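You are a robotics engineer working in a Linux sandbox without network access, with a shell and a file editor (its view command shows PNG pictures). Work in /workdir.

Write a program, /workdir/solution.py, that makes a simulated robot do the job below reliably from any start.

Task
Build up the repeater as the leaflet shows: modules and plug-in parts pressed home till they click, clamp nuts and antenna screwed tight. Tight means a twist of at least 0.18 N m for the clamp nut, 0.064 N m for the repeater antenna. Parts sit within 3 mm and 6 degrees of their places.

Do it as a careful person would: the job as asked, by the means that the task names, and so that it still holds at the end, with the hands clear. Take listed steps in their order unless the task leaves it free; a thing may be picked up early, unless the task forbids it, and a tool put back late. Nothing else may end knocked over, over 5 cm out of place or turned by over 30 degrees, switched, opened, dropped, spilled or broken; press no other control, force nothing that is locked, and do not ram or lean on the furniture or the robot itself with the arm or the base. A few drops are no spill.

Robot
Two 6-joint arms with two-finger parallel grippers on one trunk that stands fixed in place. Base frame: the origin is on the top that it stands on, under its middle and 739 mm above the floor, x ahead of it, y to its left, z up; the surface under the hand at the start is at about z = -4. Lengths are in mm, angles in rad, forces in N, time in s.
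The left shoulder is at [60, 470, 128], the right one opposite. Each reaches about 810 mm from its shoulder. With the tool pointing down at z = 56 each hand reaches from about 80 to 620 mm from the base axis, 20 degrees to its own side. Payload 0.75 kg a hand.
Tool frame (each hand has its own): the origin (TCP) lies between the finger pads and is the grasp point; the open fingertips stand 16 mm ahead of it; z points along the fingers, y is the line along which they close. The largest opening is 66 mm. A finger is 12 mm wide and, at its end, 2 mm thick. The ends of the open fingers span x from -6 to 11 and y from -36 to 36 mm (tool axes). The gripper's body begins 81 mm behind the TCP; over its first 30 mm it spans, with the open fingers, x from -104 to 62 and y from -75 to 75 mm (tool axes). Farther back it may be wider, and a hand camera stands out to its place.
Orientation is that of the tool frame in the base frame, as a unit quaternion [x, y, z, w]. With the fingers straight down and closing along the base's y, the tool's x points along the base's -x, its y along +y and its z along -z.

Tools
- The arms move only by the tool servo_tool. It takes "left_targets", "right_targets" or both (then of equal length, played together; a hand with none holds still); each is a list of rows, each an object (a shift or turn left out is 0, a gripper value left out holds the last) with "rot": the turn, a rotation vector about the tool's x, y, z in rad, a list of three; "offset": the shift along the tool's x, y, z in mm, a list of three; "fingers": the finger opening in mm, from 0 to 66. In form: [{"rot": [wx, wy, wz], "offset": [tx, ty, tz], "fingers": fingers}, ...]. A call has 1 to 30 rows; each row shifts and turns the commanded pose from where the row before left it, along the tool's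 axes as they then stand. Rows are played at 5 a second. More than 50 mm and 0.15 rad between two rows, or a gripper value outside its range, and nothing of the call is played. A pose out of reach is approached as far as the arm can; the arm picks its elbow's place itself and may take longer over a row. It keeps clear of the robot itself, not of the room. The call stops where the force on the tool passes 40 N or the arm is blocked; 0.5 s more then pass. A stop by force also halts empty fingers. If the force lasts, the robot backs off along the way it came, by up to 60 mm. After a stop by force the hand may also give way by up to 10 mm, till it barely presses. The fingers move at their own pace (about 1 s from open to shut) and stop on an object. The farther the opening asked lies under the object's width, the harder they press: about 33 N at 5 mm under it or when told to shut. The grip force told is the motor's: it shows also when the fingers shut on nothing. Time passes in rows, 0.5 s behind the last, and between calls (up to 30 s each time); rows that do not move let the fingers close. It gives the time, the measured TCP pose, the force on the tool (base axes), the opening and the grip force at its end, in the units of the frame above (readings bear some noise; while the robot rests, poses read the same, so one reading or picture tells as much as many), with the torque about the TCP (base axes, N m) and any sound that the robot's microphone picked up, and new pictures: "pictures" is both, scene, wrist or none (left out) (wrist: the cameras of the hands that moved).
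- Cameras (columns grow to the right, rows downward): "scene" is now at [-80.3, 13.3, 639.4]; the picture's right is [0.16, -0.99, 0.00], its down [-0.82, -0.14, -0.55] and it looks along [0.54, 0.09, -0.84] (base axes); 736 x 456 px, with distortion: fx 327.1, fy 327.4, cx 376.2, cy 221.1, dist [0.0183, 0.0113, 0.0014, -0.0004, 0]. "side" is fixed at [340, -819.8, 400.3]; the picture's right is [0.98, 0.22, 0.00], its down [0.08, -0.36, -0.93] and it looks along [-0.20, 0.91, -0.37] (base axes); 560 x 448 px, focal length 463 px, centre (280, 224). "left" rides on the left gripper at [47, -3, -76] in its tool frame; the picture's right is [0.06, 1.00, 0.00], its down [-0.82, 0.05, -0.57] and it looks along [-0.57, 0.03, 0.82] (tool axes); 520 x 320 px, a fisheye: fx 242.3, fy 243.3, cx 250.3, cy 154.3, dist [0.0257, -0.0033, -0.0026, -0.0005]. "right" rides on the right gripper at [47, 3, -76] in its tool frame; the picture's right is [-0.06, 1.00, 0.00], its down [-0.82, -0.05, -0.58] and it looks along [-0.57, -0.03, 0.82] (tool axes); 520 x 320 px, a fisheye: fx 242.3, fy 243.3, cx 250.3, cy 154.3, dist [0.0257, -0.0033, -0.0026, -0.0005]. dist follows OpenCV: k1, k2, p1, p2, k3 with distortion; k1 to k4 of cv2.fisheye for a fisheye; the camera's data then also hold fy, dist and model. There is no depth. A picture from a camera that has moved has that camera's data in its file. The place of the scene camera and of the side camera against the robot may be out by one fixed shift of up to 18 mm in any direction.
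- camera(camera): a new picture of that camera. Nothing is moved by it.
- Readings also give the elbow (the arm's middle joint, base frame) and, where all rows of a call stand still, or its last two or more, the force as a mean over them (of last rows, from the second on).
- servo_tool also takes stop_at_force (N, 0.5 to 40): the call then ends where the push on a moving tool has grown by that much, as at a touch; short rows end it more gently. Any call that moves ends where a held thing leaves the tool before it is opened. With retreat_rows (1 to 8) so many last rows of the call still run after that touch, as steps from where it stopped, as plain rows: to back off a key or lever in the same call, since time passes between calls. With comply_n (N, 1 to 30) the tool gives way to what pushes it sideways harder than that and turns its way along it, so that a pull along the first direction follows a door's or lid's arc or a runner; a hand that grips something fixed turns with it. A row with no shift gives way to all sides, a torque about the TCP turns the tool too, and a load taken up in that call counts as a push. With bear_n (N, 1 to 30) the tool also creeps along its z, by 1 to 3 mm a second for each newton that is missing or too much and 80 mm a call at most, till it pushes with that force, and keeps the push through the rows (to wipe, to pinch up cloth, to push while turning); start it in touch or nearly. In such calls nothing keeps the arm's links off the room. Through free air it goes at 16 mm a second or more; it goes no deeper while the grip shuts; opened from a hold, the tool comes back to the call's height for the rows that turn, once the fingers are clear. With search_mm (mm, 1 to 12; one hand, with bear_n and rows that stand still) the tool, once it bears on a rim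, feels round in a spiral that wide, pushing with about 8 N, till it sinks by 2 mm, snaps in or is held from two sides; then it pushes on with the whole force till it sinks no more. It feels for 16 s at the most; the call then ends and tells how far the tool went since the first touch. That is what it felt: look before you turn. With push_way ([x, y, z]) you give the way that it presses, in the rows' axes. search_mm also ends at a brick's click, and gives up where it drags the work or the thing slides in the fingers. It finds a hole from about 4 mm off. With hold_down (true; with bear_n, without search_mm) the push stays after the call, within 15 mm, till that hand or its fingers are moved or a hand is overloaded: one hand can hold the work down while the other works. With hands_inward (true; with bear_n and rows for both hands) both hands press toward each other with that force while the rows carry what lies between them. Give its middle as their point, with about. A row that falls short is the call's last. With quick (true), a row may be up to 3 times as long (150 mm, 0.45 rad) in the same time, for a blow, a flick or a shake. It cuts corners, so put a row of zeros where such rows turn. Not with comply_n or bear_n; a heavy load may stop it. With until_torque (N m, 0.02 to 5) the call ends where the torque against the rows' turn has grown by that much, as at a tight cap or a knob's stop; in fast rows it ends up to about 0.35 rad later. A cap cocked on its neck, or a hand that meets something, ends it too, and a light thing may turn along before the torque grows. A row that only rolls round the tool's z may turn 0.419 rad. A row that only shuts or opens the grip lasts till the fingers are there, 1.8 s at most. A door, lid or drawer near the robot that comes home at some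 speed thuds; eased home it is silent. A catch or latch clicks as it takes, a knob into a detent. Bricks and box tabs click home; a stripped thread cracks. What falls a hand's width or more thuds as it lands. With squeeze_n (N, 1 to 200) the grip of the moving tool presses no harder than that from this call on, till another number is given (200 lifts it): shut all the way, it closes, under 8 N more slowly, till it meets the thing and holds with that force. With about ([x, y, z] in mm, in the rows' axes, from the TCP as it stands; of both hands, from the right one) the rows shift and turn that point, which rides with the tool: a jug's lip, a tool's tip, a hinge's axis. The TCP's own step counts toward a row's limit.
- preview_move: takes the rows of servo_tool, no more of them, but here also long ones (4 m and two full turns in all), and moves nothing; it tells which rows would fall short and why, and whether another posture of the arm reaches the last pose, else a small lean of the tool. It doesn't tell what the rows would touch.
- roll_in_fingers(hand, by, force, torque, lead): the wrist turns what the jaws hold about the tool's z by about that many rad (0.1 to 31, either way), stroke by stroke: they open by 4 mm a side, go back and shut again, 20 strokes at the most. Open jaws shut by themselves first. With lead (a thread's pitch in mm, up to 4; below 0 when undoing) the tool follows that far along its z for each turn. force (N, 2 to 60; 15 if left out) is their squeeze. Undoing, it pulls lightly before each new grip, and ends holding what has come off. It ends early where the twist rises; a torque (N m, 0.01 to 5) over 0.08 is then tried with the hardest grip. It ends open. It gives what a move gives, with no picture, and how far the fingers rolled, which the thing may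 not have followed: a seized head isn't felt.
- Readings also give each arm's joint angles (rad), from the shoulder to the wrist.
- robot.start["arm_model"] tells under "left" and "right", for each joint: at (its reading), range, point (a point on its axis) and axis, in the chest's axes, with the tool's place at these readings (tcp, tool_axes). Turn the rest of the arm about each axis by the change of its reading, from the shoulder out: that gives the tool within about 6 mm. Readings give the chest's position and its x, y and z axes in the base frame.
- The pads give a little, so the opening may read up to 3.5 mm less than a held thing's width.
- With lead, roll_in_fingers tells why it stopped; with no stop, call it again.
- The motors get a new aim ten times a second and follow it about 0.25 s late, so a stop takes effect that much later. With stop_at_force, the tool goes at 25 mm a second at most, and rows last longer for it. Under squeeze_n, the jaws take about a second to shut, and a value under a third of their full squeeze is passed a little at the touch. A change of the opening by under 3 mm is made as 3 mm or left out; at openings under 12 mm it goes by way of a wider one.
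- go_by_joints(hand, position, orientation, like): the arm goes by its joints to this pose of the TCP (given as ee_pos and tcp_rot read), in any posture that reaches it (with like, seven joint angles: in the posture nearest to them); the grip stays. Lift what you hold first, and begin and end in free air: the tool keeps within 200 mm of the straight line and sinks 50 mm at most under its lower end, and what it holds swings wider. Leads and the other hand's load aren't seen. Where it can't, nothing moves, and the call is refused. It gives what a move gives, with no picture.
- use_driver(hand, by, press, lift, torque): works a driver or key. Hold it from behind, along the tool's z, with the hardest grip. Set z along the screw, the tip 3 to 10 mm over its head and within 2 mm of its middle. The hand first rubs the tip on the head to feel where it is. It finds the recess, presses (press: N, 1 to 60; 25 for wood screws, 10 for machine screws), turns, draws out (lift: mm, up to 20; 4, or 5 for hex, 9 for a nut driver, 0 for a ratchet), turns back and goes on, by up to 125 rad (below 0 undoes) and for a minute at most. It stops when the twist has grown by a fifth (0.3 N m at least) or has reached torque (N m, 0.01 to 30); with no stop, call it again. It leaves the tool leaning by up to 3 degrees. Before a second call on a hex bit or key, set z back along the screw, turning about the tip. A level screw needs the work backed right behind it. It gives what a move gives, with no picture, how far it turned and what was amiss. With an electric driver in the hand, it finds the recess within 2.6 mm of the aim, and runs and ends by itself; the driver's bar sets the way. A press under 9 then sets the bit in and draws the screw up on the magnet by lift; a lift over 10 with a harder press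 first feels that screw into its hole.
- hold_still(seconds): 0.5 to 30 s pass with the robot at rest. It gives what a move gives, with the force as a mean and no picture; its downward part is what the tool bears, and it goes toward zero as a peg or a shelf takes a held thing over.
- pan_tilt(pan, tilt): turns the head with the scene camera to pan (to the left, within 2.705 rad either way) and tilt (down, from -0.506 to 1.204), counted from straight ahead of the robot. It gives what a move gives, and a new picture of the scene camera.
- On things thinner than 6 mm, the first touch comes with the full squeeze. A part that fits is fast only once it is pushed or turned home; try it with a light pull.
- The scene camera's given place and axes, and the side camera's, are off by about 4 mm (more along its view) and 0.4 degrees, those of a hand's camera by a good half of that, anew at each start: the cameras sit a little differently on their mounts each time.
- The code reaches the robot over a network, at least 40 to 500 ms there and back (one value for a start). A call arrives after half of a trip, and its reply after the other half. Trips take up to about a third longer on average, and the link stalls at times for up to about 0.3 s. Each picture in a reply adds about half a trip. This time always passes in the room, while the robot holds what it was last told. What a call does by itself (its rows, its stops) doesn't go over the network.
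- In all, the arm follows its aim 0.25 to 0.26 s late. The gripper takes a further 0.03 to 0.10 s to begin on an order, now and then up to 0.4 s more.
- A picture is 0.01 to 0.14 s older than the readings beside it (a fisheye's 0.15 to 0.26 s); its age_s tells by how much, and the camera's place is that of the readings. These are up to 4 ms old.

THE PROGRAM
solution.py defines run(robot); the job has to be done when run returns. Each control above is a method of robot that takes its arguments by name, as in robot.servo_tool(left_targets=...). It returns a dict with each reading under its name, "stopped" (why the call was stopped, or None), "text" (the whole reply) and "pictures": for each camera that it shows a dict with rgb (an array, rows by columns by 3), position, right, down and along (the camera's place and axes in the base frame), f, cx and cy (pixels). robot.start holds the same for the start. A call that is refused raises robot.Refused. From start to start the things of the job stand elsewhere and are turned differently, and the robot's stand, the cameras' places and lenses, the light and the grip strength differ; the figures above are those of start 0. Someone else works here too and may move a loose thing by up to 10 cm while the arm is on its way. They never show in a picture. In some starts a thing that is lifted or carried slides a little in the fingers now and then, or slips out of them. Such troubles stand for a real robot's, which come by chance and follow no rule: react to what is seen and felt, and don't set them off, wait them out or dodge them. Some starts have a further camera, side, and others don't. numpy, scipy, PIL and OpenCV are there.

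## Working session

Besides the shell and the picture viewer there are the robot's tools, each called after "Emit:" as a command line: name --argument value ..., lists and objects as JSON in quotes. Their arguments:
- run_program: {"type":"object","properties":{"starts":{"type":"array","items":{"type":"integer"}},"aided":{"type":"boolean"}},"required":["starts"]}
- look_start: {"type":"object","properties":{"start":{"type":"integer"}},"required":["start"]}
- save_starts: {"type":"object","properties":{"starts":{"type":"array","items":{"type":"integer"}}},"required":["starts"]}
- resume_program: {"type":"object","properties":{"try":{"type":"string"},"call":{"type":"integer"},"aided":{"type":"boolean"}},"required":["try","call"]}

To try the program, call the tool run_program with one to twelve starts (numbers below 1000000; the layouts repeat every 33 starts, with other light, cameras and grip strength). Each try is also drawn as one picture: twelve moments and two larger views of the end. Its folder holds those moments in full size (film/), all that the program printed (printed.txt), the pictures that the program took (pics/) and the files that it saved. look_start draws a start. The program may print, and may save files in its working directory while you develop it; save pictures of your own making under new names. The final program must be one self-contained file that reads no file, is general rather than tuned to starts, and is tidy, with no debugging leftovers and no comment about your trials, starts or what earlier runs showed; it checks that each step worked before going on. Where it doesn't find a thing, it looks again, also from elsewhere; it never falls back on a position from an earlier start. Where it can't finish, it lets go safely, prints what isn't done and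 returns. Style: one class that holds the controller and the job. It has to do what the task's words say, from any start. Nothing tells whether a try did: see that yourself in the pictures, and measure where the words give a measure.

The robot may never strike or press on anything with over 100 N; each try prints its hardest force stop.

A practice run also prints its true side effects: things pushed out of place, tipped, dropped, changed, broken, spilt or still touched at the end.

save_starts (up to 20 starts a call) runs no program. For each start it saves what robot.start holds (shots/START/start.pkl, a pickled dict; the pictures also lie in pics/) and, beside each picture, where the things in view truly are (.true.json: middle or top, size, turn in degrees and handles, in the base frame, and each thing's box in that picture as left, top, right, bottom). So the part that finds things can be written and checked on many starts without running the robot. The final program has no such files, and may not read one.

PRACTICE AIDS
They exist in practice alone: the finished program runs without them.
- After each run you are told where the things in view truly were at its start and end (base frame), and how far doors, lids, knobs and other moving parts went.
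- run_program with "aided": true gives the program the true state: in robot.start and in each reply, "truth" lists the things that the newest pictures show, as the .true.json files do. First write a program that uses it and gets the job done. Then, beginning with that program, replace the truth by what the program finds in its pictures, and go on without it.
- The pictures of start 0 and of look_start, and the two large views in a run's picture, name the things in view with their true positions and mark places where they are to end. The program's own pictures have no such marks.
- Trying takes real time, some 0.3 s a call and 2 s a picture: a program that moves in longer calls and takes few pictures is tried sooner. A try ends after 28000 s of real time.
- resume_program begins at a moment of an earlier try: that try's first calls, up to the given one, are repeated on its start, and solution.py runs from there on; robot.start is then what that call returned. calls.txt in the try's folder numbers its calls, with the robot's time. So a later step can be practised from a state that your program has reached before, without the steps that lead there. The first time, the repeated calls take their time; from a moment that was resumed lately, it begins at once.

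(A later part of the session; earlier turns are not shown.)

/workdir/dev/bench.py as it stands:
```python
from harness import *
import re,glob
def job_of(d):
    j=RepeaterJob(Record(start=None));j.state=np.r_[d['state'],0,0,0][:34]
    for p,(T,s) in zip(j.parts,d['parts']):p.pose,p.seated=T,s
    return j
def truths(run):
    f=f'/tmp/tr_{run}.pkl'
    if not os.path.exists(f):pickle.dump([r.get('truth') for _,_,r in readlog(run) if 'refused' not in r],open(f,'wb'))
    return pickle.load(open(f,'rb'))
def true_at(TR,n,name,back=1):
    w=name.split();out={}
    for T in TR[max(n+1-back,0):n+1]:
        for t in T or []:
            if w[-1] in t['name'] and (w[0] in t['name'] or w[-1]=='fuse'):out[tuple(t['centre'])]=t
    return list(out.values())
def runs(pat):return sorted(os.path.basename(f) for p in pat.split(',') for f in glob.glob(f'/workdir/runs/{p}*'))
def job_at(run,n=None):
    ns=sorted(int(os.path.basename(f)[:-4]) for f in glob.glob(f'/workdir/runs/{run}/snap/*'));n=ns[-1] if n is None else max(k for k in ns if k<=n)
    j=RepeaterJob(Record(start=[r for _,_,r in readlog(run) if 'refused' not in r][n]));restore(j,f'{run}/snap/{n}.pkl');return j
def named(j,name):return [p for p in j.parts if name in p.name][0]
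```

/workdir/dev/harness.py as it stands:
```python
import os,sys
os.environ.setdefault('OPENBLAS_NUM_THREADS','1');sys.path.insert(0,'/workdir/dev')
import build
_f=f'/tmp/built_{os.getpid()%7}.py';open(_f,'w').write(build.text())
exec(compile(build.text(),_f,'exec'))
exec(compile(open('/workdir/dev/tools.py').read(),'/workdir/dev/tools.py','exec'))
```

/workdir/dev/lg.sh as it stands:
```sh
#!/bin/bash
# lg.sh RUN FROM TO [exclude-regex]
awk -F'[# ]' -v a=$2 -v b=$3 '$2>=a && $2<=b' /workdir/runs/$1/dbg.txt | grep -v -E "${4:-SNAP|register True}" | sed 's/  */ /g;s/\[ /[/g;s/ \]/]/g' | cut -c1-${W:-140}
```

Emit:
run_program --starts '[231,233,235,244,245,246,247,248,256]' --aided true

```text
start 231: the program ran to its end; ended at 2164 s after 803 calls; force stops 0; side effects: none; picture: runs/028_start231/film.png
truly, at the start (base frame, mm): clamp bar middle [161.0, 145.0, 11.0], turned -85.0 degrees; power module middle [397.0, 431.0, 10.0], turned -105.0 degrees; receiver module middle [53.0, 224.0, 10.0], turned -87.0 degrees; control module middle [349.0, 658.0, 10.0], turned -66.0 degrees; transmitter module middle [250.0, 441.0, 10.0], turned 163.0 degrees; orange link plug middle [68.0, -215.0, 0.0], turned -21.0 degrees; white link plug middle [44.0, 114.0, 0.0], turned 87.0 degrees; black link plug middle [518.0, -197.0, 0.0], turned -178.0 degrees; purple channel crystal middle [196.0, -341.0, -1.0], turned 0.0 degrees; teal channel crystal middle [156.0, -282.0, -1.0], turned 41.0 degrees; pink channel crystal middle [445.0, -99.0, -1.0], turned 82.0 degrees; brown channel crystal middle [174.0, -83.0, -1.0], turned 15.0 degrees; blade fuse middle [404.0, 89.0, -2.0], turned 170.0 degrees; blade fuse middle [280.0, -305.0, -2.0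], turned -114.0 degrees; plan key middle [222.0, -251.0, 25.0], turned -89.0 degrees; squelch knob middle [161.0, -22.0, 3.0], turned -41.0 degrees
truly, at the end (base frame, mm): clamp bar middle [332.0, 142.0, 70.0], turned -89.0 degrees; power module middle [286.0, 218.0, 35.0], turned -89.0 degrees; receiver module middle [287.0, 166.0, 35.0], turned -89.0 degrees; control module middle [288.0, 114.0, 40.0], turned -89.0 degrees; transmitter module middle [288.0, 62.0, 36.0], turned -89.0 degrees; orange link plug middle [239.0, 192.0, 71.0], turned 91.0 degrees; white link plug middle [239.0, 140.0, 71.0], turned 90.0 degrees; black link plug middle [240.0, 88.0, 71.0], turned -90.0 degrees; purple channel crystal middle [271.0, 166.0, 74.0], turned -90.0 degrees; teal channel crystal middle [301.0, 166.0, 73.0], turned 90.0 degrees; pink channel crystal middle [272.0, 62.0, 74.0], turned 91.0 degrees; brown channel crystal middle [302.0, 63.0, 74.0], turned 90.0 degrees; blade fuse middle [300.0, 218.0, 73.0], turned 90.0 degrees; blade fuse middle [270.0, 218.0, 71.0], turned -89.0 degrees; plan key middle [272.0, 114.0, 79.0], turned -89.0 degrees; squelch knob middle [302.0, 114.0, 75.0], turned -175.0 degrees
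#749 antenna it does not stand in its seat
#803 The repeater is built up.

start 233: the program ran to its end; ended at 2204 s after 872 calls; force stops 0; side effects: none; picture: runs/028_start233/film.png
truly, at the start (base frame, mm): clamp bar middle [138.0, 65.0, 11.0], turned -69.0 degrees; power module middle [460.0, 347.0, 10.0], turned 83.0 degrees; receiver module middle [277.0, 296.0, 10.0], turned 93.0 degrees; control module middle [430.0, 463.0, 10.0], turned -112.0 degrees; transmitter module middle [90.0, 288.0, 10.0], turned -71.0 degrees; orange link plug middle [58.0, -295.0, 0.0], turned -95.0 degrees; white link plug middle [564.0, -263.0, 0.0], turned -170.0 degrees; black link plug middle [299.0, -399.0, 0.0], turned 11.0 degrees; purple channel crystal middle [392.0, -54.0, 0.0], turned -9.0 degrees; teal channel crystal middle [110.0, -98.0, 0.0], turned -150.0 degrees; pink channel crystal middle [471.0, -353.0, 0.0], turned 29.0 degrees; brown channel crystal middle [26.0, -169.0, 0.0], turned -37.0 degrees; blade fuse middle [112.0, -249.0, -1.0], turned -135.0 degrees; blade fuse middle [454.0, -263.0, -1.0], turned -178.0 degrees; plan key middle [222.0, -339.0, 25.0], turned -89.0 degrees; squelch knob middle [478.0, -198.0, 3.0], turned -59.0 degrees
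truly, at the end (base frame, mm): clamp bar middle [331.0, 54.0, 71.0], turned 91.0 degrees; power module middle [284.0, 131.0, 36.0], turned -89.0 degrees; receiver module middle [285.0, 79.0, 36.0], turned -89.0 degrees; control module middle [286.0, 27.0, 41.0], turned -89.0 degrees; transmitter module middle [286.0, -25.0, 36.0], turned -89.0 degrees; orange link plug middle [236.0, 104.0, 71.0], turned 90.0 degrees; white link plug middle [237.0, 52.0, 71.0], turned -89.0 degrees; black link plug middle [238.0, 0.0, 71.0], turned -89.0 degrees; purple channel crystal middle [269.0, 78.0, 74.0], turned 91.0 degrees; teal channel crystal middle [299.0, 79.0, 74.0], turned 90.0 degrees; pink channel crystal middle [270.0, -26.0, 74.0], turned 91.0 degrees; brown channel crystal middle [300.0, -25.0, 74.0], turned 90.0 degrees; blade fuse middle [268.0, 131.0, 72.0], turned -90.0 degrees; blade fuse middle [298.0, 131.0, 72.0], turned 90.0 degrees; plan key middle [269.0, 26.0, 79.0], turned 92.0 degrees; squelch knob middle [300.0, 27.0, 75.0], turned -164.0 degrees
#149 transmitter module the held thing left the tool; the commande
#720 squelch knob it does not stand in its seat
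#775 plan key it does not click
#872 The repeater is built up.

start 235: the program ran to its end; ended at 2383 s after 915 calls; force stops 0; side effects: none; picture: runs/028_start235/film.png
truly, at the start (base frame, mm): clamp bar middle [225.0, 92.0, 14.0], turned -92.0 degrees; power module middle [269.0, 552.0, 13.0], turned 141.0 degrees; receiver module middle [93.0, 270.0, 13.0], turned 145.0 degrees; control module middle [420.0, 265.0, 13.0], turned 95.0 degrees; transmitter module middle [437.0, 389.0, 13.0], turned -152.0 degrees; orange link plug middle [574.0, -272.0, 3.0], turned -179.0 degrees; white link plug middle [169.0, -47.0, 3.0], turned 93.0 degrees; black link plug middle [328.0, -90.0, 3.0], turned 163.0 degrees; purple channel crystal middle [489.0, -19.0, 2.0], turned 43.0 degrees; teal channel crystal middle [569.0, -191.0, 2.0], turned -88.0 degrees; pink channel crystal middle [194.0, -126.0, 2.0], turned 107.0 degrees; brown channel crystal middle [190.0, -276.0, 2.0], turned -47.0 degrees; blade fuse middle [141.0, 85.0, 1.0], turned -114.0 degrees; blade fuse middle [167.0, -188.0, 1.0], turned -31.0 degrees; plan key middle [331.0, -323.0, 28.0], turned -86.0 degrees; squelch knob middle [570.0, -339.0, 6.0], turned 73.0 degrees
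truly, at the end (base frame, mm): clamp bar middle [419.0, 74.0, 73.0], turned 94.0 degrees; power module middle [367.0, 149.0, 39.0], turned -86.0 degrees; receiver module middle [371.0, 97.0, 39.0], turned -86.0 degrees; control module middle [375.0, 45.0, 44.0], turned -86.0 degrees; transmitter module middle [378.0, -7.0, 39.0], turned -86.0 degrees; orange link plug middle [321.0, 120.0, 74.0], turned 94.0 degrees; white link plug middle [325.0, 67.0, 74.0], turned 93.0 degrees; black link plug middle [329.0, 16.0, 74.0], turned 94.0 degrees; purple channel crystal middle [355.0, 96.0, 77.0], turned -86.0 degrees; teal channel crystal middle [385.0, 98.0, 77.0], turned 94.0 degrees; pink channel crystal middle [362.0, -8.0, 77.0], turned 94.0 degrees; brown channel crystal middle [392.0, -6.0, 77.0], turned 95.0 degrees; blade fuse middle [381.0, 149.0, 75.0], turned 93.0 degrees; blade fuse middle [351.0, 148.0, 75.0], turned 93.0 degrees; plan key middle [359.0, 44.0, 82.0], turned -87.0 degrees; squelch knob middle [389.0, 46.0, 78.0], turned -11.0 degrees
#336 right clamp nut the fingers are blocked
#677 purple crystal no grasp leads to its place
#825 plan key it does not click
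#915 The repeater is built up.

start 244: the program ran to its end; ended at 1907 s after 812 calls; force stops 0; side effects: none; picture: runs/028_start244/film.png
truly, at the start (base frame, mm): clamp bar middle [206.0, 78.0, 9.0], turned -69.0 degrees; power module middle [294.0, 365.0, 8.0], turned -107.0 degrees; receiver module middle [385.0, 259.0, 8.0], turned 86.0 degrees; control module middle [427.0, 505.0, 8.0], turned -48.0 degrees; transmitter module middle [545.0, 327.0, 8.0], turned 71.0 degrees; orange link plug middle [214.0, -88.0, -2.0], turned 67.0 degrees; white link plug middle [219.0, -381.0, -2.0], turned 8.0 degrees; black link plug middle [228.0, -235.0, -2.0], turned 6.0 degrees; purple channel crystal middle [202.0, -158.0, -2.0], turned -51.0 degrees; teal channel crystal middle [280.0, -415.0, -2.0], turned 172.0 degrees; pink channel crystal middle [364.0, -410.0, -2.0], turned -165.0 degrees; brown channel crystal middle [136.0, -308.0, -2.0], turned 117.0 degrees; blade fuse middle [642.0, -321.0, -3.0], turned -124.0 degrees; blade fuse middle [431.0, -116.0, -3.0], turned 96.0 degrees; plan key middle [318.0, -350.0, 23.0], turned -88.0 degrees; squelch knob middle [495.0, 8.0, 1.0], turned 40.0 degrees
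truly, at the end (base frame, mm): clamp bar middle [423.0, 44.0, 69.0], turned -89.0 degrees; power module middle [375.0, 120.0, 34.0], turned -89.0 degrees; receiver module middle [377.0, 68.0, 34.0], turned -88.0 degrees; control module middle [378.0, 16.0, 39.0], turned -88.0 degrees; transmitter module middle [380.0, -36.0, 34.0], turned -88.0 degrees; orange link plug middle [328.0, 93.0, 69.0], turned 92.0 degrees; white link plug middle [330.0, 40.0, 69.0], turned 92.0 degrees; black link plug middle [331.0, -12.0, 69.0], turned 92.0 degrees; purple channel crystal middle [361.0, 67.0, 72.0], turned 92.0 degrees; teal channel crystal middle [391.0, 68.0, 72.0], turned 91.0 degrees; pink channel crystal middle [364.0, -37.0, 72.0], turned 92.0 degrees; brown channel crystal middle [394.0, -36.0, 72.0], turned 92.0 degrees; blade fuse middle [389.0, 120.0, 70.0], turned 91.0 degrees; blade fuse middle [359.0, 120.0, 70.0], turned 92.0 degrees; plan key middle [362.0, 15.0, 77.0], turned -89.0 degrees; squelch knob middle [392.0, 16.0, 73.0], turned 115.0 degrees
#220 clamp bar it does not go in
#812 The repeater is built up.

start 245: the program ran to its end; ended at 2042 s after 822 calls; force stops 1, the hardest at 40 N; side effects: none; picture: runs/028_start245/film.png
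truly, at the start (base frame, mm): clamp bar middle [206.0, 67.0, 8.0], turned -74.0 degrees; power module middle [116.0, 286.0, 7.0], turned 34.0 degrees; receiver module middle [313.0, 546.0, 7.0], turned 165.0 degrees; control module middle [447.0, 460.0, 7.0], turned -136.0 degrees; transmitter module middle [282.0, 269.0, 21.0], turned -74.0 degrees; orange link plug middle [250.0, -379.0, -3.0], turned -106.0 degrees; white link plug middle [537.0, -152.0, -3.0], turned 108.0 degrees; black link plug middle [365.0, -61.0, -3.0], turned -175.0 degrees; purple channel crystal middle [408.0, -345.0, -4.0], turned 92.0 degrees; teal channel crystal middle [604.0, -343.0, -4.0], turned -173.0 degrees; pink channel crystal middle [504.0, -251.0, -4.0], turned -175.0 degrees; brown channel crystal middle [158.0, -215.0, -4.0], turned 149.0 degrees; blade fuse middle [536.0, -331.0, -5.0], turned -31.0 degrees; blade fuse middle [247.0, -181.0, -5.0], turned -78.0 degrees; plan key middle [307.0, -301.0, 22.0], turned -84.0 degrees; squelch knob middle [376.0, -169.0, 18.0], turned -101.0 degrees
truly, at the end (base frame, mm): clamp bar middle [379.0, 100.0, 68.0], turned -84.0 degrees; power module middle [324.0, 172.0, 33.0], turned -83.0 degrees; receiver module middle [330.0, 120.0, 33.0], turned -83.0 degrees; control module middle [336.0, 69.0, 38.0], turned -83.0 degrees; transmitter module middle [342.0, 17.0, 33.0], turned -83.0 degrees; orange link plug middle [279.0, 141.0, 68.0], turned 96.0 degrees; white link plug middle [285.0, 89.0, 68.0], turned 98.0 degrees; black link plug middle [291.0, 37.0, 68.0], turned 97.0 degrees; purple channel crystal middle [314.0, 118.0, 71.0], turned 97.0 degrees; teal channel crystal middle [344.0, 122.0, 71.0], turned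 97.0 degrees; pink channel crystal middle [326.0, 15.0, 71.0], turned 98.0 degrees; brown channel crystal middle [356.0, 19.0, 71.0], turned 96.0 degrees; blade fuse middle [308.0, 170.0, 69.0], turned -83.0 degrees; blade fuse middle [338.0, 174.0, 69.0], turned 96.0 degrees; plan key middle [320.0, 67.0, 76.0], turned 96.0 degrees; squelch knob middle [350.0, 70.0, 72.0], turned -90.0 degrees
#277 right clamp nut it is not where it was
#322 right clamp nut the force on the tool passed its limit at 
#822 The repeater is built up.

start 246: the program ran to its end; ended at 1786 s after 721 calls; force stops 0; side effects: none; picture: runs/028_start246/film.png
truly, at the start (base frame, mm): clamp bar middle [238.0, 40.0, 8.0], turned -92.0 degrees; power module middle [467.0, 372.0, 7.0], turned -89.0 degrees; receiver module middle [183.0, 272.0, 7.0], turned -7.0 degrees; control module middle [388.0, 528.0, 7.0], turned -81.0 degrees; transmitter module middle [314.0, 313.0, 7.0], turned -31.0 degrees; orange link plug middle [217.0, -420.0, -3.0], turned -178.0 degrees; white link plug middle [347.0, -413.0, -3.0], turned -173.0 degrees; black link plug middle [212.0, -174.0, -3.0], turned 72.0 degrees; purple channel crystal middle [334.0, -122.0, -4.0], turned 63.0 degrees; teal channel crystal middle [516.0, -223.0, -4.0], turned 163.0 degrees; pink channel crystal middle [169.0, -45.0, -4.0], turned 78.0 degrees; brown channel crystal middle [532.0, -387.0, -4.0], turned 74.0 degrees; blade fuse middle [105.0, 84.0, -5.0], turned 162.0 degrees; blade fuse middle [474.0, -414.0, -5.0], turned -41.0 degrees; plan key middle [273.0, -348.0, 22.0], turned -91.0 degrees; squelch knob middle [334.0, -348.0, 18.0], turned 129.0 degrees
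truly, at the end (base frame, mm): clamp bar middle [399.0, 40.0, 68.0], turned -92.0 degrees; power module middle [355.0, 119.0, 33.0], turned -91.0 degrees; receiver module middle [354.0, 67.0, 33.0], turned -91.0 degrees; control module middle [353.0, 15.0, 38.0], turned -92.0 degrees; transmitter module middle [351.0, -37.0, 33.0], turned -91.0 degrees; orange link plug middle [307.0, 94.0, 68.0], turned 88.0 degrees; white link plug middle [305.0, 42.0, 68.0], turned 89.0 degrees; black link plug middle [304.0, -10.0, 68.0], turned 89.0 degrees; purple channel crystal middle [338.0, 67.0, 71.0], turned 88.0 degrees; teal channel crystal middle [368.0, 66.0, 71.0], turned 89.0 degrees; pink channel crystal middle [335.0, -37.0, 71.0], turned 89.0 degrees; brown channel crystal middle [365.0, -38.0, 71.0], turned 89.0 degrees; blade fuse middle [369.0, 118.0, 69.0], turned 88.0 degrees; blade fuse middle [339.0, 119.0, 69.0], turned 89.0 degrees; plan key middle [337.0, 15.0, 76.0], turned -92.0 degrees; squelch knob middle [367.0, 14.0, 72.0], turned -156.0 degrees
#721 The repeater is built up.

start 247: the program ran to its end; ended at 2570 s after 930 calls; force stops 1, the hardest at 40 N; side effects: none; picture: runs/028_start247/film.png
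truly, at the start (base frame, mm): clamp bar middle [121.0, 16.0, 17.0], turned -94.0 degrees; power module middle [274.0, 496.0, 16.0], turned 163.0 degrees; receiver module middle [243.0, 236.0, 16.0], turned -88.0 degrees; control module middle [153.0, 347.0, 16.0], turned -69.0 degrees; transmitter module middle [376.0, 353.0, 16.0], turned -1.0 degrees; orange link plug middle [35.0, -132.0, 6.0], turned 92.0 degrees; white link plug middle [183.0, -186.0, 6.0], turned 112.0 degrees; black link plug middle [141.0, -323.0, 6.0], turned 160.0 degrees; purple channel crystal middle [411.0, -35.0, 5.0], turned -83.0 degrees; teal channel crystal middle [535.0, -192.0, 5.0], turned -124.0 degrees; pink channel crystal middle [111.0, -179.0, 5.0], turned 46.0 degrees; brown channel crystal middle [205.0, -411.0, 5.0], turned -105.0 degrees; blade fuse middle [376.0, -119.0, 4.0], turned 107.0 degrees; blade fuse middle [182.0, -7.0, 4.0], turned -17.0 degrees; plan key middle [253.0, -352.0, 31.0], turned -86.0 degrees; squelch knob middle [451.0, -340.0, 9.0], turned 178.0 degrees
truly, at the end (base frame, mm): clamp bar middle [342.0, 46.0, 76.0], turned 94.0 degrees; power module middle [292.0, 120.0, 41.0], turned -86.0 degrees; receiver module middle [296.0, 68.0, 41.0], turned -87.0 degrees; control module middle [299.0, 16.0, 47.0], turned -86.0 degrees; transmitter module middle [303.0, -36.0, 42.0], turned -86.0 degrees; orange link plug middle [246.0, 91.0, 77.0], turned 94.0 degrees; white link plug middle [249.0, 39.0, 77.0], turned -86.0 degrees; black link plug middle [253.0, -13.0, 77.0], turned 94.0 degrees; purple channel crystal middle [280.0, 67.0, 80.0], turned 95.0 degrees; teal channel crystal middle [310.0, 69.0, 80.0], turned 95.0 degrees;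 pink channel crystal middle [287.0, -37.0, 80.0], turned 94.0 degrees; brown channel crystal middle [316.0, -35.0, 80.0], turned 94.0 degrees; blade fuse middle [276.0, 119.0, 77.0], turned 93.0 degrees; blade fuse middle [306.0, 121.0, 77.0], turned 93.0 degrees; plan key middle [283.0, 15.0, 86.0], turned -86.0 degrees; squelch knob middle [313.0, 17.0, 81.0], turned 1.0 degrees
#30 power module the held thing left the tool; the commande
#51 power module it is not seen
#72 power module it is not seen
#148 power module it is not seen
#383 left clamp nut the force on the tool passed its limit at 
#930 The repeater is built up.

start 248: the program ran to its end; ended at 2529 s after 671 calls; force stops 0; side effects: none; picture: runs/028_start248/film.png
truly, at the start (base frame, mm): clamp bar middle [221.0, 80.0, 10.0], turned -89.0 degrees; power module middle [333.0, 372.0, 9.0], turned 97.0 degrees; receiver module middle [126.0, 181.0, 9.0], turned -159.0 degrees; control module middle [261.0, 275.0, 9.0], turned -93.0 degrees; transmitter module middle [482.0, 388.0, 9.0], turned 94.0 degrees; orange link plug middle [455.0, 48.0, -1.0], turned -63.0 degrees; white link plug middle [646.0, -219.0, -1.0], turned 30.0 degrees; black link plug middle [157.0, -374.0, -1.0], turned 154.0 degrees; purple channel crystal middle [494.0, -249.0, -2.0], turned -109.0 degrees; teal channel crystal middle [555.0, -300.0, -2.0], turned -123.0 degrees; pink channel crystal middle [210.0, -265.0, -2.0], turned -43.0 degrees; brown channel crystal middle [92.0, -70.0, -2.0], turned -172.0 degrees; blade fuse middle [163.0, -8.0, -3.0], turned -8.0 degrees; blade fuse middle [488.0, -172.0, -3.0], turned 84.0 degrees; plan key middle [252.0, -316.0, 24.0], turned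 -92.0 degrees; squelch knob middle [147.0, -153.0, 2.0], turned -174.0 degrees
truly, at the end (base frame, mm): clamp bar middle [384.0, 69.0, 69.0], turned -93.0 degrees; power module middle [342.0, 149.0, 35.0], turned -93.0 degrees; receiver module middle [339.0, 97.0, 35.0], turned -92.0 degrees; control module middle [337.0, 45.0, 40.0], turned -93.0 degrees; transmitter module middle [335.0, -7.0, 35.0], turned -92.0 degrees; orange link plug middle [293.0, 125.0, 70.0], turned 87.0 degrees; white link plug middle [290.0, 73.0, 70.0], turned 87.0 degrees; black link plug middle [157.0, -374.0, -1.0], turned 154.0 degrees; purple channel crystal middle [494.0, -249.0, -2.0], turned -109.0 degrees; teal channel crystal middle [555.0, -300.0, -2.0], turned -123.0 degrees; pink channel crystal middle [210.0, -265.0, -2.0], turned -43.0 degrees; brown channel crystal middle [92.0, -70.0, -2.0], turned -172.0 degrees; blade fuse middle [163.0, -8.0, -3.0], turned -8.0 degrees; blade fuse middle [488.0, -172.0, -3.0], turned 84.0 degrees; plan key middle [252.0, -316.0, 24.0], turned -92.0 degrees; squelch knob middle [147.0, -153.0, 2.0], turned -174.0 degrees
#476 black link it is not seen
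#499 black link the fingers did not close on it
#535 black link it is not seen
#553 black link it is not seen
#579 black link it is not seen
#624 black link it is not seen
#648 black link it is not seen
#669 black link it is not seen
#671 Not done: black link, rear fuse, front fuse, teal crystal, purple crystal, brown crystal, pink crystal, squelch knob, plan key, antenna.

start 256: the program ran to its end; ended at 1917 s after 776 calls; force stops 0; side effects: none; picture: runs/028_start256/film.png
truly, at the start (base frame, mm): clamp bar middle [250.0, 100.0, 12.0], turned -93.0 degrees; power module middle [633.0, 358.0, 11.0], turned 79.0 degrees; receiver module middle [433.0, 283.0, 25.0], turned -81.0 degrees; control module middle [388.0, 418.0, 11.0], turned -167.0 degrees; transmitter module middle [268.0, 301.0, 11.0], turned 103.0 degrees; orange link plug middle [534.0, -235.0, 1.0], turned -162.0 degrees; white link plug middle [93.0, 14.0, 1.0], turned -40.0 degrees; black link plug middle [170.0, 99.0, 1.0], turned 138.0 degrees; purple channel crystal middle [346.0, -95.0, 9.0], turned -7.0 degrees; teal channel crystal middle [346.0, -82.0, 0.0], turned 175.0 degrees; pink channel crystal middle [550.0, -357.0, 0.0], turned -5.0 degrees; brown channel crystal middle [483.0, -51.0, 0.0], turned -9.0 degrees; blade fuse middle [160.0, -47.0, -1.0], turned 148.0 degrees; blade fuse middle [492.0, 22.0, -1.0], turned 17.0 degrees; plan key middle [268.0, -314.0, 26.0], turned -96.0 degrees; squelch knob middle [487.0, -315.0, 4.0], turned -141.0 degrees
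truly, at the end (base frame, mm): clamp bar middle [423.0, 63.0, 71.0], turned -96.0 degrees; power module middle [387.0, 144.0, 37.0], turned -96.0 degrees; receiver module middle [381.0, 93.0, 37.0], turned -96.0 degrees; control module middle [376.0, 41.0, 42.0], turned -96.0 degrees; transmitter module middle [370.0, -11.0, 37.0], turned -96.0 degrees; orange link plug middle [336.0, 124.0, 72.0], turned 84.0 degrees; white link plug middle [331.0, 72.0, 72.0], turned 84.0 degrees; black link plug middle [325.0, 20.0, 72.0], turned 84.0 degrees; purple channel crystal middle [365.0, 94.0, 75.0], turned -96.0 degrees; teal channel crystal middle [395.0, 91.0, 75.0], turned 84.0 degrees; pink channel crystal middle [354.0, -9.0, 75.0], turned 82.0 degrees; brown channel crystal middle [384.0, -12.0, 75.0], turned 84.0 degrees; blade fuse middle [371.0, 147.0, 73.0], turned 84.0 degrees; blade fuse middle [401.0, 143.0, 73.0], turned 83.0 degrees; plan key middle [360.0, 42.0, 80.0], turned -97.0 degrees; squelch knob middle [390.0, 40.0, 76.0], turned 176.0 degrees
#749 antenna the fingers can't get at it
#752 antenna the fingers can't get at it
#758 antenna the fingers can't get at it
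#761 antenna the fingers can't get at it
#765 antenna the fingers can't get at it
#768 antenna the fingers can't get at it
#771 antenna the fingers can't get at it
#774 antenna the fingers can't get at it
#776 Not done: antenna.
```

```bash
cd /workdir && W=150 dev/lg.sh 028_start248 0 30 | head -40; grep -n "BEGIN black" runs/028_start248/dbg.txt; W=150 dev/lg.sh 028_start248 440 505 | head -70
```

```text
#0 0 BEGIN looking round
#0 0 CALL survey
#20 82 found power module [-300. -19. 16.] .86*
#20 82 found receiver module [-100. -217. 17.] .79 .98*
#20 82 found control module [-201. -86. 17.] .98*
#20 82 found transmitter module [-323. 129. 18.] .98*
#20 82 found clamp bar [-4. -117. 17.] .95*
#20 82 found left clamp nut [353. -155. 7.] .95*
#20 82 found right clamp nut [306. -158. 7.] .95*
#20 82 found orange link [18. 118. 6.] .91*
#20 82 found white link [276. 323. 5.] .78 .82*
#20 82 found black link [452. -163. 6.] .17 .21 .14 .24 .23 .18 .29 .27 .41 .10 .18 .23 .27 .27 .26 .40 .67* .61 .22 .33 .30 .33 .27 .31 .33 .23 .24 .
#20 82 found rear fuse [236. 161. 5.] .94*
#20 82 found front fuse [87. -172. 4.] .93*
#20 82 found teal crystal [362. 232. 5.] .80* .82
#20 82 found purple crystal [314. 170. 6.] .84*
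#20 82 found brown crystal [152. -240. 6.] .39 .37 .73* .71 .15 .07 .11 .12 .12 .12 .08 .09 .13 .26 .21 .20 .17 .16 .08 .09 .09 .12 .10 .12 .06 .00 .0
#20 82 found pink crystal [342. -115. 5.] .93*
#20 82 found squelch knob [232. -182. 8.] .91*
#20 82 found plan key [390. -70. 31.] .86*
#20 82 found antenna [390. 89. 48.] .78* .62 .45 .31 .28 .34 .28 .24 .14 .22
#20 82 DONE looking round
#20 82 BEGIN power module
#21 110 inspect power module left 0.99 False [-299. -20. 16.] [1. -0. -0.] [0.99]
#22 116 inspect power module left 0.55 True [-298. -20. 17.] [-1. -0. -0.] [0.98, 0.19]
#24 127 inspect power module left 0.40 False [-299. -19. 16.] [-1. 0. -0.] [0.97, 0.19, 0.19]
#24 127 SEARCH power module [-286. -76. 18.] .32 .87*
#25 136 inspect power module left 0.99 False [-287. -77. 17.] [1. -0. -0.] [0.99]
#26 142 inspect power module left 0.98 False [-287. -77. 16.] [1. 0. -0.] [0.98, 0.96]
#28 151 inspect power module left 0.95 True [-287. -77. 17.] [1. 0. -0.] [0.98, 0.96, 0.92]
#29 158 inspect control module left 0.97 False [-200. -86. 16.] [1. -0. 0.] [0.97]
332:#458 1227 BEGIN black link
#443 1195 pick 0.81/72 [1.5 -0.2 -3.9 -0.5 -0.3 0.3]
#446 1201 fingers 0 -> 42.9 off [0.1 -0.3 0.4] moved [-0.2 -0.1 -0.3] 28.3
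#447 1203 grip 0.76/81 [0.1 -0.1 -0.1 0.1 -0.1 0.2]
#448 1209 grip 0.77/78 [0.2 -0.5 0.7 0.2 -0.1 0.1]
#449 1211 grip 0.74/81 [0.2 -0.4 0.5 -0.2 -0.1 0.2]
#452 1217 grip 0.75/81 [0.1 -0.5 0.6 0.1 0. 0.2]
#452 1217 miss [-0.2 -0.2 2.1 0.1 -0.1 0.2] [1.2 -2.8 3.5] IN aim [0. 0.] lag [-0.2 -0.2 -1.9]
#453 1218 push left 13 [0.2 -0.1 1.2] [-2.1 -1.2 16.]
#454 1220 push left 18 [0.1 -0.1 1.] [-2. 5. 21.7]
#455 1222 servo_tool: None | heard: snap
#455 1222 push left 23 [-0.2 -0.4 -0.1] [-2. 3.5 27.9]
#457 1224 fingers 48 -> 47.9 off [0.3 0. 0.] moved [-0.7 0.2 -0.3] 0.1
#458 1227 check_seat 0.89/65 [0. -0. 0.9 2.1 0.4 -0.3]
#458 1227 DONE white link
#458 1227 BEGIN black link
#462 1244 inspect black link right 0.60 True [453. -163. 7.] [0. -1. 0.] [0.6]
#462 1244 SEARCH black link [455. -162. 6.] .59* .29 .01 .13 .12 .06 .22
#462 1244 SEARCH black link None .29 .01 .13 .12 .06 .22
#462 1244 CALL survey
#476 1312 found black link None .39 .28 .19 .21 .13 .28 .24 .11 .25 .33 .29 .20 .10 .06 .24 .29 .28 .25 .10 .10 .08 .15 .11 .13 .13 .20 .23 .27 .20 .1
#476 1312 SEARCH black link None .39 .28 .10 .06 .24 .11 .25 .33 .29 .20 .24 .29 .28 .25 .08 .15 .11 .13 .13 .20 .23 .27 .20 .15 .24 .07
#476 1312 MISHAP black link it is not seen
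#477 1330 CALL survey
#492 1396 found black link [453. -162. 6.] .19 .21 .24 .39 .46 .35 .24 .21 .51 .28 .24 .30 .58 .76* .31 .27 .06 .09 .49 .13 .25 .28 .18 .20 .36 .13 .2
#492 1396 SEARCH black link [454. -161. 6.] .75* .14 .24 .39 .24 .21 .51 .28 .24 .30 .58 .76 .31 .27 .06 .09 .49 .13 .25 .28 .18 .20
#492 1396 SEARCH black link [-63. -115. 16.] .24 .39 .24 .21 .51* .28 .24 .30 .31 .27 .06 .09 .49 .13 .25 .28 .18 .20 .36 .13 .27 .30 .10 .16 .14 .13 
#493 1432 inspect black link left 0.52 False [-57. -128. 16.] [-0. -0. 1.] [0.52]
#495 1442 inspect black link left 0.60 True [-60. -129. 14.] [0. 0.1 1.] [0.46, 0.65]
#495 1442 PLAN black link left w12 c0.8 g0.3 -5>0 seat
#496 1448 pick 0.46/20 [-7.4 -1.6 0.1 0. 0.1 0.9]
#499 1454 fingers 0 -> 0.0 off [1.3 0.5 0.5] moved [-0.4 0.3 -1.] 22.2
#499 1454 MISHAP black link the fingers did not close on it
#501 1456 fingers 4 -> 4.0 off [0.2 0.1 -0.] moved [0.2 0.1 -0.] 0.0
#503 1461 inspect black link left 0.51 False [-59. -129. 14.] [0. 0.1 1.] [0.51]
#504 1468 inspect black link left 0.30 True [-63. -131. 18.] [-0. -1. 0.] [0.19, 0.45]
```

```bash
cd /workdir && W=170 dev/lg.sh 028_start256 740 776 | head -50; cat dev/bC.py dev/cr.py dev/why.py dev/bP.py
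```

```text
#740 1780 grip 0.77/40 [0.3 -0.5 -0. -0.4 0. 0.2]
#740 1780 miss [-1. -0.5 3.3 0.4 0.5 -0.4] [2.8 2.2 13.] IN aim [0. 0.] lag [-0.8 -0.2 1.2]
#741 1782 servo_tool: None | heard: snap
#741 1782 push right 13 [-0.3 -0.8 -0.6] [-0.5 -0.1 8.5]
#743 1784 fingers 13 -> 13.0 off [-0.1 -0.2 -0.] moved [-0.5 -2.3 -4.] 0.1
#744 1787 check_seat 0.91/30 [1.1 -0.4 1. 1. 1. 0.5]
#744 1787 DONE plan key
#744 1787 BEGIN antenna
#747 1799 inspect antenna left 0.63 True [-384. -254. 8.] [0. -1. -0.] [0.63]
#749 1810 inspect antenna left 0.61 True [-379. -253. 7.] [-0. -1. -0.] [0.6, 0.61]
#749 1810 NOPLAN antenna
#749 1810 CALL plan_drag
#749 1810 MISHAP antenna the fingers can't get at it
#751 1817 inspect antenna left 0.61 True [-375. -251. 8.] [-0. -1. 0.] [0.61]
#752 1819 inspect antenna left 0.58 True [-368. -251. 8.] [-0. -1. 0.] [0.57, 0.57]
#752 1819 NOPLAN antenna
#752 1819 CALL plan_drag
#752 1819 MISHAP antenna the fingers can't get at it
#754 1825 inspect antenna left 0.62 True [-373. -252. 8.] [0. -1. 0.] [0.62]
#755 1830 inspect antenna left 0.56 True [-385. -250. 8.] [0. -1. -0.] [0.54, 0.56]
#756 1835 inspect antenna left 0.55 True [-378. -252. 8.] [0. -1. -0.] [0.54, 0.55, 0.55]
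#757 1837 inspect antenna left 0.54 True [-376. -253. 7.] [-0. -1. -0.] [0.45, 0.61, 0.54]
#758 1842 inspect antenna left 0.56 True [-374. -252. 7.] [-0. -1. -0.] [0.63, 0.56, 0.47]
#758 1842 NOPLAN antenna
#758 1842 CALL plan_drag
#758 1842 MISHAP antenna the fingers can't get at it
#760 1852 inspect antenna left 0.59 True [-376. -252. 7.] [0. -1. 0.] [0.59]
#761 1856 inspect antenna left 0.57 True [-388. -252. 8.] [0. -1. -0.] [0.56, 0.57]
#761 1856 NOPLAN antenna
#761 1856 CALL plan_drag
#761 1856 MISHAP antenna the fingers can't get at it
#763 1867 inspect antenna left 0.63 True [-381. -253. 8.] [0. -1. -0.] [0.63]
#765 1876 inspect antenna left 0.58 True [-379. -254. 8.] [0. -1. 0.] [0.57, 0.58]
#765 1876 NOPLAN antenna
#765 1876 CALL plan_drag
#765 1876 MISHAP antenna the fingers can't get at it
#767 1883 inspect antenna left 0.67 True [-379. -252. 8.] [-0. -1. 0.] [0.67]
#768 1885 inspect antenna left 0.63 True [-379. -253. 7.] [0. -1. 0.] [0.61, 0.65]
#768 1885 NOPLAN antenna
#768 1885 CALL plan_drag
#768 1885 MISHAP antenna the fingers can't get at it
#770 1892 inspect antenna left 0.58 True [-374. -252. 7.] [0. -1. 0.] [0.58]
#771 1895 inspect antenna left 0.59 True [-384. -252. 8.] [0. -1. -0.] [0.52, 0.64]
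#771 1895 NOPLAN antenna
#771 1895 CALL plan_drag
#771 1895 MISHAP antenna the fingers can't get at it
#773 1903 inspect antenna left 0.63 True [-376. -252. 8.] [-0. -1. 0.] [0.63]
#774 1905 inspect antenna left 0.62 True [-378. -254. 7.] [-0. -1. 0.] [0.61, 0.61]
#774 1905 NOPLAN antenna
#774 1905 CALL plan_drag
# bC.py RUN:name[:k] ... : crops of survey views round the true place, with the tried fits
from bench import *
import harness
c0=recognise;tried={}
def rec(views,part,*a):
    r=c0(views,part,*a);r.view=views[0];tried.setdefault(part.name,[]).append(r);return r
harness.recognise=rec;ims=[];size=240
for a in sys.argv[1:]:
    run,name,*k=a.split(':');TR=truths(run);tag,n,d=[e for e in readspy(run) if e[0]=='search' and len(e[2]['name'])>1][int(k[0]) if k else 0];j=job_of(d);tried.clear();V=[fat(v) for v in d['views']]
    j.search([p for p in j.parts if not p.seated],V);p=named(j,name);c=np.array(true_at(TR,n,p.name,99)[-1]['centre'])
    print(run,name,'true',place(inverse(j.bench()),c).round(),[(round(r.belief,2),round(r.share,2),round(norm(place(r.pose,p.middle)-c))) for r in tried.get(p.name,[])])
    vs=[v for v in V if place(inverse(v.pose),c)[2]>0 and lookup(np.ones(v.clear.shape,bool),pixels_of(v,c[None]))[0]]
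    for v in sorted(vs,key=lambda v:norm(v.pose[:3,3]-c))[:5]:
        h=60*v.focal[0]/norm(v.pose[:3,3]-c);sc=size/2/h;px=pixels_of(v,c[None])[0];M=np.array([[sc,0,size/2-sc*px[0]],[0,sc,size/2-sc*px[1]]])
        im=cv2.warpAffine(v.rgb*(.6+.4*v.clear[...,None]),M,(size,size),flags=cv2.INTER_CUBIC);im=(255*(np.clip(im[...,::-1],0,255)/255)**.65).astype(np.uint8).copy()
        for o,P,col in [(o,o.pose,(255,255,0)) for o in j.parts if o.pose is not None]+[(p,r.pose,(0,255,0)) for r in tried.get(p.name,[]) if r.view is v]:
            l=outline(sight_of(v,o.model,P))
            for q in l.pixels@M[:,:2].T+M[:,2]:cv2.circle(im,(int(q[0]*4),int(q[1]*4)),3,col,-1,cv2.LINE_AA,2)
        ims.append(im)
    ims+=[np.zeros((size,size,3),np.uint8)]*(-len(ims)%5)
mont(ims,5,1,'/workdir/v/a.png')
# cr.py cols size mm RUN:regex:from:to[:tags] : crops round the fitted part in logged views ("+" after mm draws the fit)
from bench import *
ims=[];size=int(sys.argv[2]);dr=sys.argv[3].endswith('+');mm=float(sys.argv[3].rstrip('+'))
for a in sys.argv[4:]:
    run,pat,lo,hi,*tags=a.split(':');run=runs('*'+run)[-1] if '_' not in run else run
    for tag,n,d in readspy(run):
        if tag!='search' and int(lo)<=n<=int(hi) and re.search(pat,d['name']) and (not tags or tag in tags[0]):
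            j=job_of(d);p=named(j,d['name']);v=fat(d['view']);c=place(d['out'],p.middle);h=mm/2*242/norm(v.pose[:3,3]-c);sc=size/2/h
            px=pixels_of(v,c[None])[0];M=np.array([[sc,0,size/2-sc*px[0]],[0,sc,size/2-sc*px[1]]])
            im=cv2.warpAffine(v.rgb,M,(size,size),flags=cv2.INTER_CUBIC);im=(255*(np.clip(im[...,::-1],0,255)/255)**.65).astype(np.uint8).copy()
            if dr:
                l=outline(sight_of(v,p.model,d['out'],hiders=() if tag=='grip' else j.hiders(p)))
                if len(l.pixels):
                    g,cl=find_edges(v,l,np.full(len(l.pixels),2.5))
                    for q,gg,cc in zip(l.pixels@M[:,:2].T+M[:,2],g,cl):cv2.circle(im,(int(q[0]*4),int(q[1]*4)),4,(0,255,0) if cc>.5 and abs(gg)<1.2 else (0,255,255) if cc>.5 else (0,0,255),-1,cv2.LINE_AA,2)
            t=f'{run[9:]}#{n} {tag}';cv2.putText(im,t,(2,10),0,.38,(0,0,0),2);cv2.putText(im,t,(2,10),0,.38,(0,255,255),1);ims.append(im)
mont(ims,int(sys.argv[1]),1,'/workdir/v/a.png');print(len(ims))
# why.py RUN[:n] name ... : why no grasp
from bench import *
for a in sys.argv[1:]:
    run,name,*n=a.split(':');j=job_at(runs('*'+run)[-1] if '_' not in run else run,int(n[0]) if n else None);p=named(j,name)
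    if not n:
        for o in j.parts:
            if o is p:break
            o.pose,o.seated=j.chassis()@o.seat,True
    names=['table','tray','room','kit','chassis','leaflet','stand']+[o.name for o in j.parts if o.pose is not None and o is not p];bodies=j.bodies(p)
    T=(p.pose@p.twins[:,None]@p.grasps.poses).reshape(-1,4,4);W=np.tile(p.grasps.widths,len(p.twins));ok=T[:,2,2]<-.3;T,W=T[ok],W[ok];rows=[]
    print(a,(inverse(j.bench())@p.pose)[:3].round(1).tolist())
    for h in HANDS:
        q=joints_for(h,np.array([T,T@shift(z=-STANDOFF),shift(z=p.lift)@T]));sl=joint_room(q).min(0)
        for k in np.flatnonzero(sl>-.1):
            fb=balls_at(T[k],finger_balls(W[k]+12))
            if fb[:,2].min()<j.bench()[2,3]:continue
            hr=[clearance(balls_at(T[k],HAND_BALLS),[b]) for b in bodies];fr=[clearance(fb,[b]) for b in bodies[1:]];f6=clearance(balls_at(T[k],finger_balls(W[k]+6)),bodies[1:])
            rows.append((min(min(hr)-3,min(fr),100*sl[k]),f'  {h} w{W[k]:.0f} lean {np.degrees(np.arccos(-T[k,2,2])):.0f} slack {sl[k]:.2f} hand {min(hr):.1f} {names[np.argmin(hr)]} fingers {min(fr):.1f}/{f6:.1f} {names[1+np.argmin(fr)]}'))
    for _,s in sorted(rows)[::-1][:3]:print(s)
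# bP.py RUNPAT [regex]: plan every part in order from the last snapshot
from bench import *
for run in runs(sys.argv[1]):
    j=job_at(run);out=[];t0=time.process_time()
    for p in j.parts:
        if p.pose is not None and re.search((sys.argv+[''])[2],p.name):
            t=time.process_time();m=j.plan(p);t=time.process_time()-t
            if m is None:
                try:t=time.process_time();d=j.plan_drag(p);d=d.way.round();t=time.process_time()-t
                except RuntimeError as e:d=e
                out.append(f'NONE {p.name} {place(inverse(j.bench())@p.pose,p.middle).round()} drag {d} {t:.0f}s')
            elif m.cost>9.5 or t>8:out.append(f'{p.name} {m.cost:.0f} {t:.0f}s')
        p.pose,p.seated=j.chassis()@p.seat,True
    print(run,f'{time.process_time()-t0:.0f}s',' | '.join(out),flush=True)
```

```bash
cd /workdir && grep -n "antenna" runs/028_start256/dbg.txt | head -12 | cut -c1-260; cd dev && python bC.py "028_start256:antenna" "028_start248:black link" "028_start248:black link:1" 2>&1 | cut -c1-700
```

```text
33:#20 76  found antenna [390.  89.  48.] .71 .79* .31 .22 .38 .27
445:#569 1339  found antenna [-376. -249.    8.] .67 .62 .66 .59 .53 .53 .58 .55 .52 .42 .27 .25 .34 .33 .39 .40 .57 .63 .88*
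614:#744 1787 BEGIN antenna
616:#747 1799  inspect antenna left 0.63 True [-384. -254.    8.] [ 0. -1. -0.] [0.63]
618:#749 1810  inspect antenna left 0.61 True [-379. -253.    7.] [-0. -1. -0.] [0.6, 0.61]
619:#749 1810 NOPLAN antenna
621:#749 1810 MISHAP antenna the fingers can't get at it
623:#751 1817  inspect antenna left 0.61 True [-375. -251.    8.] [-0. -1.  0.] [0.61]
625:#752 1819  inspect antenna left 0.58 True [-368. -251.    8.] [-0. -1.  0.] [0.57, 0.57]
626:#752 1819 NOPLAN antenna
628:#752 1819 MISHAP antenna the fingers can't get at it
630:#754 1825  inspect antenna left 0.62 True [-373. -252.    8.] [ 0. -1.  0.] [0.62]
Traceback (most recent call last):
  File "/workdir/dev/bC.py", line 10, in <module>
    j.search([p for p in j.parts if not p.seated],V);p=named(j,name);c=np.array(true_at(TR,n,p.name,99)[-1]['centre'])
                                                                                ~~~~~~~~~~~~~~~~~~~~~~~^^^^
IndexError: list index out of range
```

```bash
cd /workdir && W=200 dev/lg.sh 028_start256 535 600 | grep -v -E "grip|push|fingers|servo" | head -50; cd dev && python bC.py "028_start248:black link" "028_start248:black link:1" 2>&1 | cut -c1-700
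```

```text
#535 1226 press left 11 [-2.3 -4.6 6.1] [0. -1.7 11.6]
#536 1228 press left 16 [-2.3 -4.7 4.] [0. -2.7 16.4]
#537 1229 press left 18 [-1.9 -4.7 3.8] [1.9 -4. 21.4]
#538 1231 press left 23 [-2.3 -5.3 1.] [0.7 -3.7 24.4]
#539 1232 DONE front fuse
#539 1232 BEGIN teal crystal
#541 1245 inspect purple crystal right 0.87 True [164. -15. 16.] [0. -0.9 0.5] [0.89]
#541 1245 PLAN purple crystal right w20 c6.8 g0.6 16>-15 [140. -220. 6.]
#542 1248 pick 0.72/47 [-0.1 -0.2 0.6 -0.1 0.5 -0.1]
#544 1252 settle [-2.4 -2. -1.3] [-4.6 -5.7 1.8]
#550 1270 SLID 0.68/53 [0.2 0.4 -0.4 -1.1 -0.2 0.3]
#555 1277 CALL survey
#569 1339 found teal crystal [140. -19. 5.] .67* .66
#569 1339 found antenna [-376. -249. 8.] .67 .62 .66 .59 .53 .53 .58 .55 .52 .42 .27 .25 .34 .33 .39 .40 .57 .63 .88*
#569 1339 SEARCH teal crystal [140. -18. 5.] .67* .66 .67 .66
#572 1361 inspect teal crystal right 0.75 True [152. -18. 5.] [0. -1. 0.] [0.78]
#573 1365 inspect teal crystal right 0.77 True [151. -17. 5.] [0. -1. 0.] [0.78, 0.79]
#573 1365 PLAN teal crystal right w20 c6.7 g0.6 -23>-23 [-60. -240. 6.]
#574 1369 pick 0.76/42 [-0.7 -0.5 -1. -0.1 -0.2 0.]
#580 1384 SLID 0.78/54 [0.1 2. 2.6 1.4 0.1 0.1]
#585 1390 PLAN teal crystal left w20 c1.6 g0.6 -38>52 seat
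#589 1409 pick 0.84/39 [1.7 -0.2 -2. 0. 0.4 -0.1]
#598 1430 miss [0.6 -0.1 8.7 0.2 -0.4 0.3] [-4.4 4.3 15.] out aim [0. 0.] lag [0.9 0.1 6.3]
028_start248 black link true [ 451. -161.    6.] [(np.float64(0.17), np.float64(0.17), 224), (np.float64(0.21), np.float64(0.21), 213), (np.float64(0.13), np.float64(0.37), 494), (np.float64(0.24), np.float64(0.37), 487), (np.float64(0.23), np.float64(0.24), 279), (np.float64(0.2), np.float64(0.31), 277), (np.float64(0.31), np.float64(0.37), 784), (np.float64(0.27), np.float64(0.31), 786), (np.float64(0.44), np.float64(0.5), 434), (np.float64(0.08), np.float64(0.28), 454), (np.float64(0.29), np.float64(0.29), 525), (np.float64(0.29), np.float64(0.29), 515), (np.float64(0.18), np.float64(0.24), 510), (np.float64(0.21), np.float64(0.28), 503), (np.float64(0.25), np.float64(0.25), 544), (np.flo
028_start248 black link true [ 450. -161.    6.] [(np.float64(0.39), np.float64(0.39), 446), (np.float64(0.28), np.float64(0.28), 433), (np.float64(0.2), np.float64(0.2), 223), (np.float64(0.2), np.float64(0.2), 213), (np.float64(0.13), np.float64(0.26), 279), (np.float64(0.29), np.float64(0.29), 281), (np.float64(0.22), np.float64(0.33), 533), (np.float64(0.11), np.float64(0.36), 527), (np.float64(0.3), np.float64(0.3), 356), (np.float64(0.25), np.float64(0.27), 357), (np.float64(0.74), np.float64(0.74), 3), (np.float64(0.79), np.float64(0.79), 4), (np.float64(0.1), np.float64(0.13), 102), (np.float64(0.06), np.float64(0.1), 104), (np.float64(0.26), np.float64(0.26), 746), (np.float64(0.28)
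```

View /workdir/v/a.png

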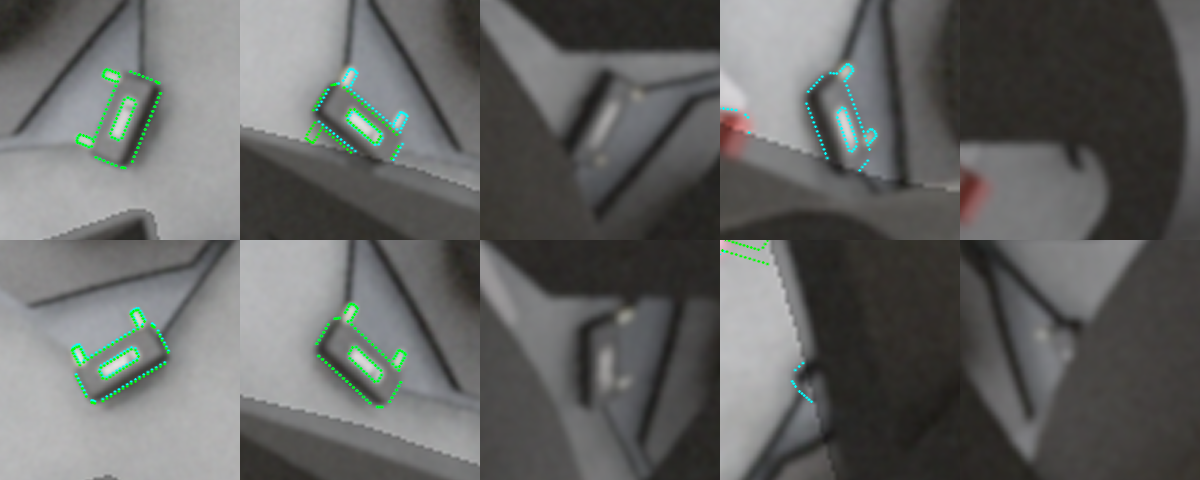

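```bash
cd /workdir && ls runs/028_start256/pics | sed -n 1,3p; ls runs/028_start256/pics | grep -n scene; ls runs/028_start248/pics | grep scene; ls runs/028_start256/ov | tail -5
```

```text
000_left.json
000_left.png
000_right.json
5:000_scene.json
6:000_scene.png
9:008_scene.json
10:008_scene.png
287:616_scene.json
288:616_scene.png
000_scene.json
000_scene.png
008_scene.json
008_scene.png
519_scene.json
519_scene.png
534_scene.json
534_scene.png
574_scene.json
574_scene.png
596_scene.json
596_scene.png
616_scene.json
616_scene.png
643_scene.json
643_scene.png
671_scene.json
671_scene.png
688_scene.json
688_scene.png
713_scene.json
713_scene.png
0768_rec.jpg
0770_rec.jpg
0771_rec.jpg
0773_rec.jpg
0774_rec.jpg
```

```bash
cd /workdir && ls runs/028_start248/ov | grep -E "046[0-9]|049" ; cat dev/mont.py | head -20; python - <<'E'
import cv2,numpy as np,glob
a=cv2.imread('runs/028_start248/pics/519_scene.png');b=cv2.imread('runs/028_start248/ov/0462_rec.jpg');c=cv2.imread('runs/028_start256/ov/0747_rec.jpg')
d=cv2.imread(sorted(glob.glob('runs/028_start248/pics/000_side.png')+glob.glob('runs/028_start256/pics/000_side.png')+glob.glob('start0/pics/000_side.png'))[0])
f=lambda x:cv2.resize((255*(x/255.)**.7).astype(np.uint8),(736,456))
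cv2.imwrite('v/a.png',np.vstack([np.hstack([f(a),f(b)]),np.hstack([f(c),f(d)])]))
E
```

```text
0462_rec.jpg
0493_rec.jpg
0495_rec.jpg
0496_pick.jpg
import cv2,numpy as np,sys
def mont(ims,cols,scale=1,out=None,interp=cv2.INTER_CUBIC):
    ims=[cv2.imread(i) if isinstance(i,str) else i for i in ims]
    ims=[cv2.resize(i,None,fx=scale,fy=scale,interpolation=interp) if scale!=1 else i for i in ims]
    h=max(i.shape[0] for i in ims);w=max(i.shape[1] for i in ims)
    rows=(len(ims)+cols-1)//cols
    M=np.zeros((rows*h,cols*w,3),np.uint8)
    for k,i in enumerate(ims): M[k//cols*h:k//cols*h+i.shape[0],k%cols*w:k%cols*w+i.shape[1]]=i if i.ndim==3 else i[...,None]
    if out: cv2.imwrite(out,M)
    return M
if __name__=='__main__':
    mont(sys.argv[4:],int(sys.argv[2]),float(sys.argv[3]),sys.argv[1])
```

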